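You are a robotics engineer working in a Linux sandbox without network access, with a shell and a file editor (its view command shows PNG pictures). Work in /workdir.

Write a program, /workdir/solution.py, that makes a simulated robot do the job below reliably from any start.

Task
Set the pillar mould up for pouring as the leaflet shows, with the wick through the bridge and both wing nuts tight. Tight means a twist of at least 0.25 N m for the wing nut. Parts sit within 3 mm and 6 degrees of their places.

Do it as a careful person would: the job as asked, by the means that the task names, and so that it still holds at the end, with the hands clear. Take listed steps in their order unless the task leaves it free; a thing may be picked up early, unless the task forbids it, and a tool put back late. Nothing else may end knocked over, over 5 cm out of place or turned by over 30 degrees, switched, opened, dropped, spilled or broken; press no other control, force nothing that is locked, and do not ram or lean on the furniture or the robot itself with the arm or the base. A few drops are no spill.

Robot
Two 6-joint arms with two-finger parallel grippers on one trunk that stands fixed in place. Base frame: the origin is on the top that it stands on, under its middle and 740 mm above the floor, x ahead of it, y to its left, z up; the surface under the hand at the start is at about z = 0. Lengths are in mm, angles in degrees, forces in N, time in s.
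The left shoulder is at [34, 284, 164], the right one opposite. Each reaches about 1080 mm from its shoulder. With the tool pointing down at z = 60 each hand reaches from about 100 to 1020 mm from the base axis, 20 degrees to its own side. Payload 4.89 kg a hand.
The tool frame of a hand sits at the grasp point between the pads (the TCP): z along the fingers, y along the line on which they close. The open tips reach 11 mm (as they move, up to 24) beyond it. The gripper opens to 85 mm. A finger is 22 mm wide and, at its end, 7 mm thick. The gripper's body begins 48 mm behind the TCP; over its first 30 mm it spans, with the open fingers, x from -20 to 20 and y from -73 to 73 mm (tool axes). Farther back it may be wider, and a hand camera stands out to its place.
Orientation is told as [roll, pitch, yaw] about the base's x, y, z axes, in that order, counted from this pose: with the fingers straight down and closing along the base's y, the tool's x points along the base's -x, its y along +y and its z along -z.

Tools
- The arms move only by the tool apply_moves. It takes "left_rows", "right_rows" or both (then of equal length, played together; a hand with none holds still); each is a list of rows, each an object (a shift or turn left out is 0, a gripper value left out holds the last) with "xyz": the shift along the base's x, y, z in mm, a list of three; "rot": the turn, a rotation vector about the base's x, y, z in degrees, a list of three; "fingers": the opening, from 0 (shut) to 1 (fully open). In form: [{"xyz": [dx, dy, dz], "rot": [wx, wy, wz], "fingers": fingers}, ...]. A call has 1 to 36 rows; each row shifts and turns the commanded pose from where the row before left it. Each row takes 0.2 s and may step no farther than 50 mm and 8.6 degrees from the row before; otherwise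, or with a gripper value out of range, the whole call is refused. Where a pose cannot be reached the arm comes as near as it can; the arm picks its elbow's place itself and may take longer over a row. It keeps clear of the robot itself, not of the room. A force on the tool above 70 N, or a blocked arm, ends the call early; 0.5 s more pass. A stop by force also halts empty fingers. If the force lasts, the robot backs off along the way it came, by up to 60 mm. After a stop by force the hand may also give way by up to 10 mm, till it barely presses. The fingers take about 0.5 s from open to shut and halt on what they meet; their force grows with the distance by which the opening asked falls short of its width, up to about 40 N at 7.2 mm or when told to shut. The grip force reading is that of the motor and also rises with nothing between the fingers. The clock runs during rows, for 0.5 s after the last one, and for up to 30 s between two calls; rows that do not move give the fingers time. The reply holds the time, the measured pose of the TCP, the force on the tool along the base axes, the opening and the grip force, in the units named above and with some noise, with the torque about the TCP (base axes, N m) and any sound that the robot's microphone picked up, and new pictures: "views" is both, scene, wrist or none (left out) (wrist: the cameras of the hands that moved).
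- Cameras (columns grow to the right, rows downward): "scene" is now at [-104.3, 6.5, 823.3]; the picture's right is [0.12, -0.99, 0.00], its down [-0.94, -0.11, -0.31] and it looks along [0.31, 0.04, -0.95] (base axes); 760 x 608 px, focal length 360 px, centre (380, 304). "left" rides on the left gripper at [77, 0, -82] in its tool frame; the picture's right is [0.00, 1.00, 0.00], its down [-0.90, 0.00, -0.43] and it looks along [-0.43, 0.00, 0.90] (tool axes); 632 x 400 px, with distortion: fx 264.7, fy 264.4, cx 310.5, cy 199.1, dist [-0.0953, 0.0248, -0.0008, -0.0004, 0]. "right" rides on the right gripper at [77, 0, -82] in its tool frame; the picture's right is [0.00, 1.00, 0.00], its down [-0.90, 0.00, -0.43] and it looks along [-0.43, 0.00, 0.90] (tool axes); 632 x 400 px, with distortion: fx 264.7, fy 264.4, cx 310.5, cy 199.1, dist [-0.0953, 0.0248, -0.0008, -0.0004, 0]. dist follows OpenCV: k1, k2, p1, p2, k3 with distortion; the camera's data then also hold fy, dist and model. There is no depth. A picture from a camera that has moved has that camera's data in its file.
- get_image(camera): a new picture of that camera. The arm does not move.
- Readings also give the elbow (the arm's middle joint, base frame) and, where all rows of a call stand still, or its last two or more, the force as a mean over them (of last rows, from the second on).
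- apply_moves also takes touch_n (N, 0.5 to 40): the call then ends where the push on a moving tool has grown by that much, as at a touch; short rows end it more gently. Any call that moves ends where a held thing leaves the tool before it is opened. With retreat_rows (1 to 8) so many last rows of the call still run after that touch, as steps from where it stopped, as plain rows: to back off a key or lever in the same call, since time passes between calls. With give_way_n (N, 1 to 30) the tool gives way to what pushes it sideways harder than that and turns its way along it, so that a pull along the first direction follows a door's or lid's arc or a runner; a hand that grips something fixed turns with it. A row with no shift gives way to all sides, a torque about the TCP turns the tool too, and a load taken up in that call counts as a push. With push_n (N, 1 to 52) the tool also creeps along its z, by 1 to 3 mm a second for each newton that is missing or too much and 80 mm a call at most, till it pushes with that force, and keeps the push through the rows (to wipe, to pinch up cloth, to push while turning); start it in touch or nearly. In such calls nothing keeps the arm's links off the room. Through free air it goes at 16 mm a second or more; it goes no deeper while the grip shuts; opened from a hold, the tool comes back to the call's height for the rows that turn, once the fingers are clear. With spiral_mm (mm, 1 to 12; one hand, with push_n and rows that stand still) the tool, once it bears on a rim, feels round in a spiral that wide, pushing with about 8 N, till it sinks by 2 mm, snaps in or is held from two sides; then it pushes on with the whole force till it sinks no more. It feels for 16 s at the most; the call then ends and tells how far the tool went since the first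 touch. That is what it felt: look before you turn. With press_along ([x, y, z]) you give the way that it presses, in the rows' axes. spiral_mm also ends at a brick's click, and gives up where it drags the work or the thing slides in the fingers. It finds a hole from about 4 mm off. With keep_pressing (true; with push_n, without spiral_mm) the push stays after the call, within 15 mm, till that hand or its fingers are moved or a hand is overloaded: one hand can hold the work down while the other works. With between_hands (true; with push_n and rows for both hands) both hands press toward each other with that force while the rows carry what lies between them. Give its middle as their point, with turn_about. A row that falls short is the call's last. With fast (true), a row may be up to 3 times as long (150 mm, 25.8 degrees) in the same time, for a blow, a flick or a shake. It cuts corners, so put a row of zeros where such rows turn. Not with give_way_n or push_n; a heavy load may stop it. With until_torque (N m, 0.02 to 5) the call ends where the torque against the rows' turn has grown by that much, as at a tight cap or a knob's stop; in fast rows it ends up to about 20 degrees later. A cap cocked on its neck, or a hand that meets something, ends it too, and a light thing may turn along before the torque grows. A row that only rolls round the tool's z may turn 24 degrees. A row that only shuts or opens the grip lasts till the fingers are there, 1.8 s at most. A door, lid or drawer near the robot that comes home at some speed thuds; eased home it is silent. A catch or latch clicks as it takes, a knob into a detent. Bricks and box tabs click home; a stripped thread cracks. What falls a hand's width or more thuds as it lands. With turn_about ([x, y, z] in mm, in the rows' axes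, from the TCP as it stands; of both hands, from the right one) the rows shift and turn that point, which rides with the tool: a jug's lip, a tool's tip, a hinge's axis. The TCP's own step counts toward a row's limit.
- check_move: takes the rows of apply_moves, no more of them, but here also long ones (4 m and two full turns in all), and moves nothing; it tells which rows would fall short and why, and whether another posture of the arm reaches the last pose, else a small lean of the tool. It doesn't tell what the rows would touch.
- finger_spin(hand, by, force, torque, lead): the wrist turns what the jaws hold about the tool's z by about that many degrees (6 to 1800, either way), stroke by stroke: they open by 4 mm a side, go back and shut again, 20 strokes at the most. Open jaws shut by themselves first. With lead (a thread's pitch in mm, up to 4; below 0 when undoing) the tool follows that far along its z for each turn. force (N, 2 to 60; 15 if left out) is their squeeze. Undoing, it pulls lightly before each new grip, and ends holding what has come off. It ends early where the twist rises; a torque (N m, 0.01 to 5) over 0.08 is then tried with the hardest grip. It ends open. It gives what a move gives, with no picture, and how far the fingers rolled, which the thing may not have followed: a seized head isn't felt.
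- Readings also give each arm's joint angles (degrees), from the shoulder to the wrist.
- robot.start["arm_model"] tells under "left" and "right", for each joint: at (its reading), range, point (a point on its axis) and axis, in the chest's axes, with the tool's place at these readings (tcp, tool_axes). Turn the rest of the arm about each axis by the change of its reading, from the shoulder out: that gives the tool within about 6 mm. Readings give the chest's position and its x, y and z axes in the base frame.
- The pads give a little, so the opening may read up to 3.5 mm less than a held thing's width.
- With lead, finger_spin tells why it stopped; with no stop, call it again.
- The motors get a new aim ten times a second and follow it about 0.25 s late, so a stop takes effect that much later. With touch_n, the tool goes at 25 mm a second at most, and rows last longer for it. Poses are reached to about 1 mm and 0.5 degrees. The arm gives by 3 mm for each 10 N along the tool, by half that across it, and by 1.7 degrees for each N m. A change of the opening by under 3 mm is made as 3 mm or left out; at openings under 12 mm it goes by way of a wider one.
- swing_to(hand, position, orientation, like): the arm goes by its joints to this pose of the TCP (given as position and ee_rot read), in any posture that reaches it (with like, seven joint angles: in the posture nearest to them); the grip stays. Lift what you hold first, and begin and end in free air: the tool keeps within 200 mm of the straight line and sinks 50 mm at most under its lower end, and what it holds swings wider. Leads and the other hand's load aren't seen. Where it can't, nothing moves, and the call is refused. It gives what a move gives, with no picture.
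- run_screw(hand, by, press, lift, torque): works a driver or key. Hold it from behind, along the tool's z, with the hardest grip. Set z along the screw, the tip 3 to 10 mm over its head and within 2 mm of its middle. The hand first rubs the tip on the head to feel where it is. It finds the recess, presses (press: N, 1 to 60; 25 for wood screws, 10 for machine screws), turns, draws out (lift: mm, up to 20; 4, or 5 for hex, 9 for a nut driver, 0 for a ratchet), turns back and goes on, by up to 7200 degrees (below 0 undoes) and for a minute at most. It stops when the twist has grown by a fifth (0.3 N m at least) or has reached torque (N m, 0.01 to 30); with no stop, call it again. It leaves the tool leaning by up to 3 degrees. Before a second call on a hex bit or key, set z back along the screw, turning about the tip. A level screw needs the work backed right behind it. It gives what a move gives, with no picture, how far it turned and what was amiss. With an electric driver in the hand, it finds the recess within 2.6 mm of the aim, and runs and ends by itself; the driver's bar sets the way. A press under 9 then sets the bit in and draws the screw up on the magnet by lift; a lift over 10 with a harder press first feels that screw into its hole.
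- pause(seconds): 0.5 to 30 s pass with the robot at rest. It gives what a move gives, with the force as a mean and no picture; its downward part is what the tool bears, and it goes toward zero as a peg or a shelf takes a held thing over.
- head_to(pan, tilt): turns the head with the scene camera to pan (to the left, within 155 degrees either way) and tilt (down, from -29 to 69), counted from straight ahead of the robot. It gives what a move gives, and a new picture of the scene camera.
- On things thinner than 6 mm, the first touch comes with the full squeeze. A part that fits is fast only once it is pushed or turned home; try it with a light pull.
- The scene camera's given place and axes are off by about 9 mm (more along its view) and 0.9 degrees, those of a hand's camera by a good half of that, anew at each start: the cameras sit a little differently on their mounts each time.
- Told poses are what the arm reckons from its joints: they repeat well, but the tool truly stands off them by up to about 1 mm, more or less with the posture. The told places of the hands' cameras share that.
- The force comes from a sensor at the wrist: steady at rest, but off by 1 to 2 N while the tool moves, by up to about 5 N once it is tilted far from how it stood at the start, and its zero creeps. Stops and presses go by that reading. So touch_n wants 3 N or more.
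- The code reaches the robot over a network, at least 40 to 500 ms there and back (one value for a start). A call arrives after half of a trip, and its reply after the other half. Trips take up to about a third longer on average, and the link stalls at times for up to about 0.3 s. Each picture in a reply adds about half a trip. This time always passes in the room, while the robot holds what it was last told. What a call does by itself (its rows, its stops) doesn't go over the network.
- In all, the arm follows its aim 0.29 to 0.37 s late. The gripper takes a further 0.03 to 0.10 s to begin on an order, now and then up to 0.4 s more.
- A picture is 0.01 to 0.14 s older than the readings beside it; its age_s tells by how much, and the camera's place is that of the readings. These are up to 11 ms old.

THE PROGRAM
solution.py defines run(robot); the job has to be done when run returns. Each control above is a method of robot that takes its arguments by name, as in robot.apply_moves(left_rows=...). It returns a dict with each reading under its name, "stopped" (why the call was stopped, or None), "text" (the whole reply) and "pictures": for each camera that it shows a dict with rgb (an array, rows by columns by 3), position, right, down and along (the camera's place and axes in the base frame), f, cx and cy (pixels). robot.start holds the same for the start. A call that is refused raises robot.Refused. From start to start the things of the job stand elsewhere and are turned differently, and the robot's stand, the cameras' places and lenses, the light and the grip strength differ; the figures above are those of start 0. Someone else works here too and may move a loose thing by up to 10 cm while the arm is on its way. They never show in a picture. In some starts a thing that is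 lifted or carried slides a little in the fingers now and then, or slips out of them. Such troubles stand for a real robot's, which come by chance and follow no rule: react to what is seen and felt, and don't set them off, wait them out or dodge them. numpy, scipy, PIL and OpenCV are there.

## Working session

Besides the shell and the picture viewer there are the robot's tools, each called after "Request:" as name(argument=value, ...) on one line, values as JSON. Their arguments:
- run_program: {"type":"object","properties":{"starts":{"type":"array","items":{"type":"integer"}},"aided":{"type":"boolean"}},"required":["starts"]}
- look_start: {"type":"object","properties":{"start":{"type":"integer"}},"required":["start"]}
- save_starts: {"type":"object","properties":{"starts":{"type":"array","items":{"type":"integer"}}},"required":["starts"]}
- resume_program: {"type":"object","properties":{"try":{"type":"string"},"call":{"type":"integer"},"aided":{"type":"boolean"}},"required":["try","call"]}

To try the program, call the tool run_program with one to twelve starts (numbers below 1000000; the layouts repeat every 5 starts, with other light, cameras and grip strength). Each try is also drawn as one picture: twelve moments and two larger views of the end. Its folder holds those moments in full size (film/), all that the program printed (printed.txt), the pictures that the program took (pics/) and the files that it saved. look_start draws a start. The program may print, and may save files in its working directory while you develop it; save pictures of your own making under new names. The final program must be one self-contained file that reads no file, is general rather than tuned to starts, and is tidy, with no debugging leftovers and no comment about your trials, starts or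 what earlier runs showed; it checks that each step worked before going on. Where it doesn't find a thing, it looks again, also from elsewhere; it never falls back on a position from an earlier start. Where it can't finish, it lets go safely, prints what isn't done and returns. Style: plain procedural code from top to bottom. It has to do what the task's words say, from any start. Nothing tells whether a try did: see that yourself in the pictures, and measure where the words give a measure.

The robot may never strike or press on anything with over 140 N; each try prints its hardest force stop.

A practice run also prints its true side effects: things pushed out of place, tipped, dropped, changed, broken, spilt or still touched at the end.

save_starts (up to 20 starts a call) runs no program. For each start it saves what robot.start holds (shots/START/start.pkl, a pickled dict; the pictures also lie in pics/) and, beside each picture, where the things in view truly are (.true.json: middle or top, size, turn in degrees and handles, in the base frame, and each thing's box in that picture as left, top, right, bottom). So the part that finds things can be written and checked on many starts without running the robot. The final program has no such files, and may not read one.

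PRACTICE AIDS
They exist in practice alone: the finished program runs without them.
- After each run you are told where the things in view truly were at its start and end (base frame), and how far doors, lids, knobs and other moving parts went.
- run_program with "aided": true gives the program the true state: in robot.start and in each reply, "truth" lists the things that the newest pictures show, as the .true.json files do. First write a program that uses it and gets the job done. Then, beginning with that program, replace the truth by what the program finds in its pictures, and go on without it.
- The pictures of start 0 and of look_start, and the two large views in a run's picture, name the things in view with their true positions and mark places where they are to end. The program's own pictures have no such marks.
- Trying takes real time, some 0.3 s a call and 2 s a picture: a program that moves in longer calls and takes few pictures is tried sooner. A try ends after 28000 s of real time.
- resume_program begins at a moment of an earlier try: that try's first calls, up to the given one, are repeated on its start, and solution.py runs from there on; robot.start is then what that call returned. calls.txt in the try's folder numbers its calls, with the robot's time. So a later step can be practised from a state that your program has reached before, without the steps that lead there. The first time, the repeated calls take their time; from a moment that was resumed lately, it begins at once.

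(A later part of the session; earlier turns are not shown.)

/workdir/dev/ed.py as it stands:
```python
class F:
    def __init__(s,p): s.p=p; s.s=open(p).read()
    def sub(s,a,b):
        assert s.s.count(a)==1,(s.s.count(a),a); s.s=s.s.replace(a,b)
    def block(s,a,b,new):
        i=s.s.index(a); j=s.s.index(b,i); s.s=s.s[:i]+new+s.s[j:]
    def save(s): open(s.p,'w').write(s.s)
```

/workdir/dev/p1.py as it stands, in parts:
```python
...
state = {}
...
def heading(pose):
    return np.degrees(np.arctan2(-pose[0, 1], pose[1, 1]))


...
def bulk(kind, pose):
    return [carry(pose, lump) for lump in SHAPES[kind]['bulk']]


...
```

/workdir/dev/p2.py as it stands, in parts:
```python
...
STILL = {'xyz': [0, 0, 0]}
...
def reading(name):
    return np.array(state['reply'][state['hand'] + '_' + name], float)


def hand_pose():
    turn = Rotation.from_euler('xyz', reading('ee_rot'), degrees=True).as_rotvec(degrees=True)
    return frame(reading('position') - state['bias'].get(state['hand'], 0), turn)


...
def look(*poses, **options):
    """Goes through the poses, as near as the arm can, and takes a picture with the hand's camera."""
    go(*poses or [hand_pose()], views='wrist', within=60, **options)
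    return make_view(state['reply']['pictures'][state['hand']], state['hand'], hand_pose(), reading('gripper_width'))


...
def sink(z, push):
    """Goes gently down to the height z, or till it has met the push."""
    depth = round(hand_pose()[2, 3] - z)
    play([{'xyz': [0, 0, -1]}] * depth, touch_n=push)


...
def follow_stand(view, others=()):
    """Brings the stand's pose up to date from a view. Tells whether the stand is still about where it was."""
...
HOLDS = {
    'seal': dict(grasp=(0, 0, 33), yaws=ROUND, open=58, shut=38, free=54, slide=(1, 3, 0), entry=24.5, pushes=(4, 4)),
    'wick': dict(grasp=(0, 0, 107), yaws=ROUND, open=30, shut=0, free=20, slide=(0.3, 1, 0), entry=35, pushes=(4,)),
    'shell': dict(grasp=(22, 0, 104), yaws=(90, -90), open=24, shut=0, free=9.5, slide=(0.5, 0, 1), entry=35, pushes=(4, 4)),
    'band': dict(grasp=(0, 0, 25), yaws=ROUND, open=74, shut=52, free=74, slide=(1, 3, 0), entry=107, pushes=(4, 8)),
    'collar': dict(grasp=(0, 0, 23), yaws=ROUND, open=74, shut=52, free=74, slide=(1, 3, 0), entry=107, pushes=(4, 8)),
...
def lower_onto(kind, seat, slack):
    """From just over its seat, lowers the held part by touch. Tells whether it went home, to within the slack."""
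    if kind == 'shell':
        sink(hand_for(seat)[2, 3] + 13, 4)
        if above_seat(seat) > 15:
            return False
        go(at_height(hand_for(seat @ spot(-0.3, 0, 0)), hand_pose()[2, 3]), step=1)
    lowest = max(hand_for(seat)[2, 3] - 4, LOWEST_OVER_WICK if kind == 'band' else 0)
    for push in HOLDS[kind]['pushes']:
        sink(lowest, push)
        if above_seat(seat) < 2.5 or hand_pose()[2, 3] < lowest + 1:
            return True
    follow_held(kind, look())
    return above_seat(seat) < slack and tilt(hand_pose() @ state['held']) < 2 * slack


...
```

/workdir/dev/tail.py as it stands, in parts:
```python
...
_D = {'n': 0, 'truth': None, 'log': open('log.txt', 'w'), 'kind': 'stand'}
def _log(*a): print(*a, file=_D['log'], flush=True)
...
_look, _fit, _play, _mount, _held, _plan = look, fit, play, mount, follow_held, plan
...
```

Request:
resume_program(try="047_start116", call=371, aided=true)

```text
start 116: the program ran to its end; ended at 1011 s after 49 calls; force stops 0; side effects: mould nut is still touched; picture: runs/051_start116/film.png
truly, at the start (base frame, mm): mould stand middle [201.0, 7.0, 71.0], turned -57.0 degrees; pink mould seal middle [175.0, 294.0, 23.0], turned -110.0 degrees; long wick middle [147.0, 215.0, 66.0], turned -110.0 degrees; mould shell middle [267.0, 267.0, 57.0], turned -110.0 degrees; mould shell middle [237.0, 184.0, 57.0], turned -110.0 degrees; orange clamp band middle [105.0, -184.0, 20.0], turned -84.0 degrees; blue pouring collar middle [115.0, -276.0, 23.0], turned -84.0 degrees; wick bridge middle [195.0, -221.0, 24.0], turned -84.0 degrees; wing nut middle [34.0, -198.0, 22.0], turned -84.0 degrees; pillar mould leaflet middle [483.0, 58.0, 133.0], turned -88.0 degrees; shell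 board middle [211.0, 240.0, 7.0], turned -110.0 degrees
truly, at the end (base frame, mm): mould stand middle [197.0, 8.0, 71.0], turned -59.0 degrees; pink mould seal middle [197.0, 9.0, 25.0], turned -151.0 degrees; long wick middle [197.0, 8.0, 85.0], turned -120.0 degrees; mould shell middle [185.0, 2.0, 62.0], turned 121.0 degrees; mould shell middle [209.0, 16.0, 62.0], turned -59.0 degrees; orange clamp band middle [197.0, 9.0, 69.0], turned 7.0 degrees; blue pouring collar middle [197.0, 8.0, 110.0], turned -22.0 degrees; wick bridge middle [197.0, 8.0, 125.0], turned -59.0 degrees; wing nut middle [226.0, -39.0, 139.0], turned 25.0 degrees; wing nut middle [171.0, 52.0, 163.0], turned 65.0 degrees; shell board middle [211.0, 240.0, 7.0], turned -110.0 degrees; pillar mould leaflet middle [483.0, 58.0, 133.0], turned -88.0 degrees; collar board middle [118.0, -229.0, 11.0], turned -84.0 degrees
), ('wing nut', [232.0, -39.0, 139.0], 0), ('wing nut', [170.0, 55.0, 147.0], 0)]
up [170.7  54.5 161.9] [-0.3 -1.  -0.1] stopped in row 3 (left hand): the force on the tool changed by as much as was asked; the commanded pose now lies on the row's line, as far along as the tool got 968.9 []
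  truth [('mould st', [201.0, 8.0, 71.0], 0), ('wing nut', [232.0, -39.0, 139.0], 0), ('wing nut', [170.0, 53.0, 162.0], 0)]
sunk [170.6  53.9 165. ] [ 0.1 -1.2  0. ] stopped in row 15 (left hand): the force on the tool changed by as much as was asked; the commanded pose now lies on the row's line, as far along as the tool got 980.2 []
spiral [168.3  56.2 161.6] [-0.7 -0.9 -0.5] stopped in row 2 (left hand): it sank and bears again, or is held from two sides; the commanded pose is now the measured one 988.4 ['the left tool went since the first touch: [-2.1, 1.6, -0.2]', 'stopped in row 2 (left hand): it sank and bears again, or is held from two sides; the commanded pose is now the measured one']
  truth [('mould st', [197.0, 8.0, 71.0], 0), ('wing nut', [226.0, -40.0, 139.0], 0), ('wing nut', [168.0, 56.0, 147.0], 0)]
up [168.3  56.2 161.6] [-1.2  0.2  0.8] stopped in row 3 (left hand): the force on the tool changed by as much as was asked; the commanded pose now lies on the row's line, as far along as the tool got 990.9 []
  truth [('mould st', [197.0, 8.0, 71.0], 0), ('wing nut', [226.0, -40.0, 139.0], 0), ('wing nut', [171.0, 52.0, 162.0], 1)]
sunk [168.2  53.4 167.1] [ 0.3 -0.4  0.1] stopped in row 14 (left hand): the force on the tool changed by as much as was asked; the commanded pose now lies on the row's line, as far along as the tool got 1001.0 []
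spiral [167.9  56.  161.7] [ 1.  -0.5  0.2] stopped in row 2 (left hand): it sank and bears again, or is held from two sides; the commanded pose is now the measured one 1004.8 ['the left tool went since the first touch: [-0.3, 2.5, -5.4]', 'stopped in row 2 (left hand): it sank and bears again, or is held from two sides; the commanded pose is now the measured one']
  truth [('mould st', [197.0, 8.0, 71.0], 0), ('wing nut', [226.0, -39.0, 139.0], 0), ('wing nut', [168.0, 56.0, 147.0], 0)]
up [167.8  56.2 161.7] [-0.1  0.6 -0.1] stopped in row 3 (left hand): the force on the tool changed by as much as was asked; the commanded pose now lies on the row's line, as far along as the tool got 1007.3 []
  truth [('mould st', [197.0, 8.0, 71.0], 0), ('wing nut', [226.0, -39.0, 139.0], 0), ('wing nut', [171.0, 52.0, 163.0], 1)]
```

```bash
cd /workdir/dev; cat > /tmp/e.py <<'E'
from ed import F
f=F('p2.py')
f.sub("""    for push in HOLDS[kind]['pushes']:
        sink(lowest, push)
""","""    for push in HOLDS[kind]['pushes']:
        sink(lowest, push)
        if kind == 'nut' and push == 4 and (hand_pose() @ state['gripped'])[2, 3] > seat[2, 3] + 3.5:
            play([STILL, STILL], push_n=6, spiral_mm=3)
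            follow_stand(look(), bulk(kind, hand_pose() @ state['held']))
""")
f.sub('''lowers the held part by touch. Tells whether it went home, to within the slack."""''','''lowers the held part by touch. Tells whether it went home, to within the slack.

    A nut that may have stopped on the tip of its stud feels round for the stud.
    """''')
f.save()
E
PYTHONPATH=. python /tmp/e.py; cat > x7.py <<'E'


# ======== drops at a random moment of the real carry
_J = {'rng': None, 'left': 0}
_play7, _mount7 = play, mount
def play(rows, **k):
    f = _sys._getframe(1)
    if f.f_code.co_name == 'bring' and f.f_back.f_code.co_name == 'put' and _J['left'] > 0 and len(rows) > 4:
        _J['left'] -= 1
        m = int(_J['rng'].integers(1, len(rows)))
        _play(rows[:m], **k)
        if not state['reply']['stopped']:
            _log('INJECT', _D['kind'], 'row', m, len(rows), 'foot', (hand_pose() @ state['held'])[:3, 3])
            _play([{'fingers': min(1, (reading('gripper_width') + 9) / 85)}, STILL, STILL, STILL])
            _play([{'xyz': [0, 0, 10]}] * 6); _play([{'fingers': 0}, STILL])
        raise RuntimeError('dropped on purpose')
    ok = _play(rows, **k); r = state['reply']; who = f.f_code.co_name
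    if who not in ('go', 'tighten') or not ok or r.get('sound'): _log('  ', who, len(rows), 'ok' if ok else r['stopped'][:70], hand_pose()[:3, 3], 'yaw %.0f' % heading(hand_pose()), 'F', reading('wrist_force'), 'Tz %.2f' % reading('torque')[2], 'w', reading('gripper_width'), r.get('sound') or '')
    return ok
def mount(kind, seat):
    if _J['rng'] is None: _J['rng'] = np.random.default_rng(int(abs(state['robot'].start['left_position'][0] * 10)) + SEED)
    _J['left'] = int(_J['rng'].random() < RATE[kind])
    try: _mount7(kind, seat)
    except RuntimeError as e:
        _log('FAILED', kind); raise
SEED = 1
RATE = dict(seal=0.4, wick=0.3, shell=1, band=0.5, collar=0.6, bridge=1, nut=1)
E
cat p1.py p2.py tail.py x7.py > ../solution.py; python -m py_compile ../solution.py
```

```text
(no output)
```

Request:
run_program(starts=[111,122,123,124,125], aided=true)

```text
start 111: the program ran to its end; ended at 1675 s after 580 calls; force stops 0; side effects: none; picture: runs/052_start111/film.png
truly, at the start (base frame, mm): mould stand middle [201.0, 7.0, 71.0], turned -57.0 degrees; pink mould seal middle [175.0, 294.0, 23.0], turned -110.0 degrees; long wick middle [147.0, 215.0, 66.0], turned -110.0 degrees; mould shell middle [267.0, 267.0, 57.0], turned -110.0 degrees; mould shell middle [237.0, 184.0, 57.0], turned -110.0 degrees; orange clamp band middle [105.0, -184.0, 20.0], turned -84.0 degrees; blue pouring collar middle [115.0, -276.0, 23.0], turned -84.0 degrees; wick bridge middle [195.0, -221.0, 24.0], turned -84.0 degrees; wing nut middle [34.0, -198.0, 22.0], turned -84.0 degrees; pillar mould leaflet middle [483.0, 58.0, 133.0], turned -88.0 degrees
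truly, at the end (base frame, mm): mould stand middle [201.0, 7.0, 71.0], turned -57.0 degrees; pink mould seal middle [201.0, 6.0, 25.0], turned -137.0 degrees; long wick middle [201.0, 6.0, 85.0], turned -118.0 degrees; mould shell middle [213.0, 14.0, 62.0], turned -57.0 degrees; mould shell middle [98.0, 6.0, 45.0], turned 90.0 degrees; orange clamp band middle [105.0, -184.0, 20.0], turned -84.0 degrees; blue pouring collar middle [115.0, -276.0, 23.0], turned -84.0 degrees; wick bridge middle [195.0, -221.0, 24.0], turned -84.0 degrees; wing nut middle [34.0, -198.0, 22.0], turned -84.0 degrees; wing nut middle [42.0, -278.0, 22.0], turned -84.0 degrees; pillar mould leaflet middle [483.0, 58.0, 133.0], turned -88.0 degrees; collar board middle [118.0, -229.0, 11.0], turned -84.0 degrees
seal: dropped on purpose
seal: it lies tilted by 28 degrees; setting it right
shell: dropped on purpose
shell: dropped on purpose
shell: it lies tilted by 0 degrees; setting it right
shell: it is not where it was seen
shell: it was not found standing anywhere
shell: it lies tilted by 0 degrees; setting it right
shell: the fingers did not get hold of it where it lies
shell: it lies tilted by 0 degrees; setting it right
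shell: the fingers did not get hold of it where it lies
shell: it lies tilted by 0 degrees; setting it right
shell: the fingers did not get hold of it where it lies
shell: it lies tilted by 0 degrees; setting it right
shell: the fingers did not get hold of it where it lies
shell: it lies tilted by 0 degrees; setting it right
shell: the fingers did not get hold of it where it lies
shell: it lies tilted by 0 degrees; setting it right
shell: the fingers did not get hold of it where it lies
shell: it lies tilted by 0 degrees; setting it right
shell: the fingers did not get hold of it where it lies
Stopped: the shell could not be mounted. Not done: shell, band, collar, bridge, nut, nut

start 122: the program ran to its end; ended at 1526 s after 380 calls; force stops 0; side effects: none; picture: runs/052_start122/film.png
truly, at the start (base frame, mm): mould stand middle [148.0, 25.0, 71.0], turned -90.0 degrees; pink mould seal middle [89.0, 267.0, 23.0], turned -81.0 degrees; long wick middle [102.0, 184.0, 66.0], turned -81.0 degrees; mould shell middle [183.0, 287.0, 57.0], turned -81.0 degrees; mould shell middle [196.0, 200.0, 57.0], turned -81.0 degrees; orange clamp band middle [99.0, -139.0, 20.0], turned -87.0 degrees; blue pouring collar middle [104.0, -231.0, 23.0], turned -87.0 degrees; wick bridge middle [188.0, -180.0, 24.0], turned -87.0 degrees; wing nut middle [28.0, -149.0, 22.0], turned -87.0 degrees; wing nut middle [32.0, -229.0, 22.0], turned -87.0 degrees; pillar mould leaflet middle [482.0, -74.0, 133.0], turned -82.0 degrees
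truly, at the end (base frame, mm): mould stand middle [148.0, 25.0, 71.0], turned -90.0 degrees; pink mould seal middle [147.0, 25.0, 25.0], turned -93.0 degrees; long wick middle [147.0, 26.0, 85.0], turned -121.0 degrees; mould shell middle [162.0, 26.0, 62.0], turned -90.0 degrees; mould shell middle [146.0, 150.0, 20.0], turned -80.0 degrees; orange clamp band middle [99.0, -139.0, 20.0], turned -87.0 degrees; blue pouring collar middle [104.0, -231.0, 23.0], turned -87.0 degrees; wick bridge middle [188.0, -180.0, 24.0], turned -87.0 degrees; wing nut middle [28.0, -149.0, 22.0], turned -87.0 degrees; wing nut middle [32.0, -229.0, 22.0], turned -87.0 degrees; pillar mould leaflet middle [482.0, -74.0, 133.0], turned -82.0 degrees; collar board middle [110.0, -184.0, 11.0], turned -87.0 degrees
shell: dropped on purpose
shell: it lies tilted by 91 degrees; setting it right
shell: it was not found standing anywhere
shell: it is not where it was seen
shell: it was not found standing anywhere
shell: it was not found standing anywhere
shell: it was not found standing anywhere
shell: it was not found standing anywhere
shell: it is not where it was seen
shell: it was not found standing anywhere
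shell: it is not where it was seen
shell: it was not found standing anywhere
Stopped: the shell could not be mounted. Not done: shell, band, collar, bridge, nut, nut

start 123: the program ran to its end; ended at 2024 s after 540 calls; force stops 0; side effects: none; picture: runs/052_start123/film.png
truly, at the start (base frame, mm): mould stand middle [152.0, 19.0, 71.0], turned -88.0 degrees; pink mould seal middle [162.0, 298.0, 23.0], turned -100.0 degrees; long wick middle [147.0, 216.0, 66.0], turned -100.0 degrees; mould shell middle [258.0, 287.0, 57.0], turned -100.0 degrees; mould shell middle [242.0, 200.0, 57.0], turned -100.0 degrees; orange clamp band middle [169.0, -139.0, 20.0], turned -100.0 degrees; blue pouring collar middle [154.0, -230.0, 23.0], turned -100.0 degrees; wick bridge middle [246.0, -199.0, 24.0], turned -100.0 degrees; wing nut middle [97.0, -133.0, 22.0], turned -100.0 degrees; wing nut middle [84.0, -212.0, 22.0], turned -100.0 degrees; pillar mould leaflet middle [476.0, 30.0, 133.0], turned -101.0 degrees; shell board middle [207.0, 252.0, 7.0], turned -100.0 degrees
truly, at the end (base frame, mm): mould stand middle [152.0, 19.0, 71.0], turned -88.0 degrees; pink mould seal middle [152.0, 19.0, 25.0], turned -139.0 degrees; long wick middle [152.0, 19.0, 85.0], turned -140.0 degrees; mould shell middle [43.0, 67.0, 14.0], turned 59.0 degrees; mould shell middle [166.0, 19.0, 62.0], turned -88.0 degrees; orange clamp band middle [169.0, -139.0, 20.0], turned -100.0 degrees; blue pouring collar middle [154.0, -230.0, 23.0], turned -100.0 degrees; wick bridge middle [246.0, -199.0, 24.0], turned -100.0 degrees; wing nut middle [97.0, -133.0, 22.0], turned -100.0 degrees; wing nut middle [84.0, -212.0, 22.0], turned -100.0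 degrees; pillar mould leaflet middle [476.0, 30.0, 133.0], turned -101.0 degrees; shell board middle [207.0, 252.0, 7.0], turned -100.0 degrees
shell: dropped on purpose
shell: dropped on purpose
shell: it was not found standing anywhere
shell: it was not found standing anywhere
shell: it was not found standing anywhere
shell: it was not found standing anywhere
shell: it is not where it was seen
shell: it was not found standing anywhere
shell: it is not where it was seen
shell: it was not found standing anywhere
shell: it was not found standing anywhere
Stopped: the shell could not be mounted. Not done: shell, band, collar, bridge, nut, nut

start 124: the program ran to its end; ended at 2150 s after 859 calls; force stops 0; side effects: none; picture: runs/052_start124/film.png
truly, at the start (base frame, mm): mould stand middle [143.0, 19.0, 71.0], turned -90.0 degrees; pink mould seal middle [151.0, 292.0, 23.0], turned -103.0 degrees; long wick middle [132.0, 210.0, 66.0], turned -103.0 degrees; mould shell middle [246.0, 277.0, 57.0], turned -103.0 degrees; mould shell middle [226.0, 191.0, 57.0], turned -103.0 degrees; orange clamp band middle [91.0, -157.0, 20.0], turned -74.0 degrees; blue pouring collar middle [116.0, -246.0, 23.0], turned -74.0 degrees; wick bridge middle [186.0, -178.0, 24.0], turned -74.0 degrees; wing nut middle [23.0, -183.0, 22.0], turned -74.0 degrees; wing nut middle [46.0, -260.0, 22.0], turned -74.0 degrees; pillar mould leaflet middle [462.0, 125.0, 133.0], turned -81.0 degrees; shell board middle [193.0, 244.0, 7.0], turned -103.0 degrees
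truly, at the end (base frame, mm): mould stand middle [143.0, 19.0, 71.0], turned -90.0 degrees; pink mould seal middle [143.0, 19.0, 25.0], turned -144.0 degrees; long wick middle [143.0, 19.0, 85.0], turned -145.0 degrees; mould shell middle [157.0, 19.0, 62.0], turned -90.0 degrees; mould shell middle [130.0, 19.0, 62.0], turned 90.0 degrees; orange clamp band middle [143.0, 19.0, 69.0], turned -45.0 degrees; blue pouring collar middle [143.0, 19.0, 110.0], turned -33.0 degrees; wick bridge middle [143.0, 19.0, 125.0], turned -90.0 degrees; wing nut middle [90.0, -157.0, 22.0], turned 61.0 degrees; wing nut middle [46.0, -260.0, 22.0], turned -74.0 degrees; pillar mould leaflet middle [462.0, 125.0, 133.0], turned -81.0 degrees; shell board middle [193.0, 244.0, 7.0], turned -103.0 degrees
shell: dropped on purpose
shell: it lies tilted by 90 degrees; setting it right
shell: it lies tilted by 89 degrees; setting it right
shell: dropped on purpose
collar: dropped on purpose
bridge: dropped on purpose
nut: dropped on purpose
nut: there is no clear way to take it
nut: there is no clear way to take it
nut: it lies tilted by 0 degrees; setting it right
nut: there is no clear way to take it
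nut: it lies tilted by 0 degrees; setting it right
nut: there is no clear way to take it
nut: it lies tilted by 0 degrees; setting it right
nut: there is no clear way to take it
nut: it lies tilted by 0 degrees; setting it right
nut: there is no clear way to take it
nut: it lies tilted by 0 degrees; setting it right
nut: there is no clear way to take it
nut: it lies tilted by 0 degrees; setting it right
nut: there is no clear way to take it
nut: it lies tilted by 0 degrees; setting it right
nut: there is no clear way to take it
Stopped: the nut could not be mounted. Not done: nut, nut

start 125: the program ran to its end; ended at 2809 s after 1062 calls; force stops 0; side effects: none; picture: runs/052_start125/film.png
truly, at the start (base frame, mm): mould stand middle [188.0, 30.0, 71.0], turned -85.0 degrees; long wick middle [119.0, 203.0, 66.0], turned -86.0 degrees; mould shell middle [208.0, 300.0, 57.0], turned -86.0 degrees; mould shell middle [215.0, 212.0, 57.0], turned -86.0 degrees; orange clamp band middle [103.0, -167.0, 20.0], turned -83.0 degrees; blue pouring collar middle [113.0, -259.0, 23.0], turned -83.0 degrees; wick bridge middle [193.0, -203.0, 24.0], turned -83.0 degrees; wing nut middle [32.0, -182.0, 22.0], turned -83.0 degrees; pillar mould leaflet middle [441.0, 61.0, 133.0], turned -101.0 degrees
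truly, at the end (base frame, mm): mould stand middle [188.0, 30.0, 71.0], turned -84.0 degrees; pink mould seal middle [188.0, 30.0, 24.0], turned -178.0 degrees; long wick middle [188.0, 30.0, 84.0], turned -120.0 degrees; mould shell middle [202.0, 31.0, 62.0], turned -85.0 degrees; mould shell middle [174.0, 29.0, 62.0], turned 96.0 degrees; orange clamp band middle [188.0, 30.0, 69.0], turned -50.0 degrees; blue pouring collar middle [188.0, 30.0, 110.0], turned -123.0 degrees; wick bridge middle [188.0, 30.0, 125.0], turned -84.0 degrees; wing nut middle [193.0, -25.0, 139.0], turned 28.0 degrees; wing nut middle [182.0, 86.0, 139.0], turned 29.0 degrees; pillar mould leaflet middle [441.0, 61.0, 133.0], turned -101.0 degrees; shell board middle [168.0, 253.0, 7.0], turned -86.0 degrees
shell: dropped on purpose
shell: it lies tilted by 0 degrees; setting it right
shell: the fingers did not get hold of it where it lies
shell: it lies tilted by 0 degrees; setting it right
shell: the fingers did not get hold of it where it lies
shell: it lies tilted by 0 degrees; setting it right
shell: dropped on purpose
shell: it was not found standing anywhere
bridge: dropped on purpose
bridge: it slipped out of the fingers
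nut: dropped on purpose
nut: there is no clear way to take it
nut: there is no clear way to take it
nut: it lies tilted by 0 degrees; setting it right
nut: there is no clear way to take it
nut: it lies tilted by 0 degrees; setting it right
nut: there is no clear way to take it
nut: it lies tilted by 0 degrees; setting it right
nut: there is no clear way to take it
nut: it lies tilted by 0 degrees; setting it right
nut: there is no clear way to take it
nut: it lies tilted by 0 degrees; setting it right
nut: tightened to 0.66 N m
nut: dropped on purpose
nut: it lies tilted by 114 degrees; setting it right
nut: the fingers met something on their way down
nut: it lies tilted by 114 degrees; setting it right
nut: it lies tilted by 114 degrees; setting it right
nut: there is no clear way to take it
nut: tightened to 0.67 N m
The mould is set up and both wing nuts are tight.
```

```bash
cd /workdir; ls dev; ls runs | tail -20; wc -l dev/p1.py dev/p2.py; cat dev/mk.sh
```

```text
a1.py
a2.py
a3.py
a4.py
a5.py
a6.py
a7.py
a8.py
a9.py
ba.py
base.py
big.py
crop.py
d2.py
data.py
ed.py
eyes.pkl
geo.py
h1.py
held.py
lg.sh
lib0.py
miss.py
mk.sh
mont.py
p1.py
p1_v2.py
p1_v3.py
p1_v4.py
p1_v5.py
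p1_v6.py
p2.py
p2_old.py
p2_v2.py
p2_v3.py
p2_v4.py
p2_v5.py
p2_v6.py
res.py
sh.sh
t1.py
t10.py
t11.py
t12.py
t13.py
t14.py
t2.py
t20.py
t21.py
t22.py
t23.py
t24.py
t25.py
t26.py
t27.py
t28.py
t29.py
t3.py
t30.py
t4.py
t5.py
t6.py
t7.py
t8.py
t9.py
tail.py
v1.py
x1.py
x2.py
x3.py
x4.py
x5.py
x7.py
047_start107
047_start110
047_start111
047_start112
047_start113
047_start114
047_start115
047_start116
047_start117
047_start118
047_start119
047_start120
049_start117
050_start107
051_start116
052_start111
052_start122
052_start123
052_start124
052_start125
  505 dev/p1.py
  926 dev/p2.py
 1431 total
cd /workdir/dev
if [ "$1" = clean ]; then cat p1.py p2.py | grep -v "state\['dbg'\]" > ../solution.py; else cat p1.py p2.py tail.py > ../solution.py; fi
python -m py_compile ../solution.py && echo built
```

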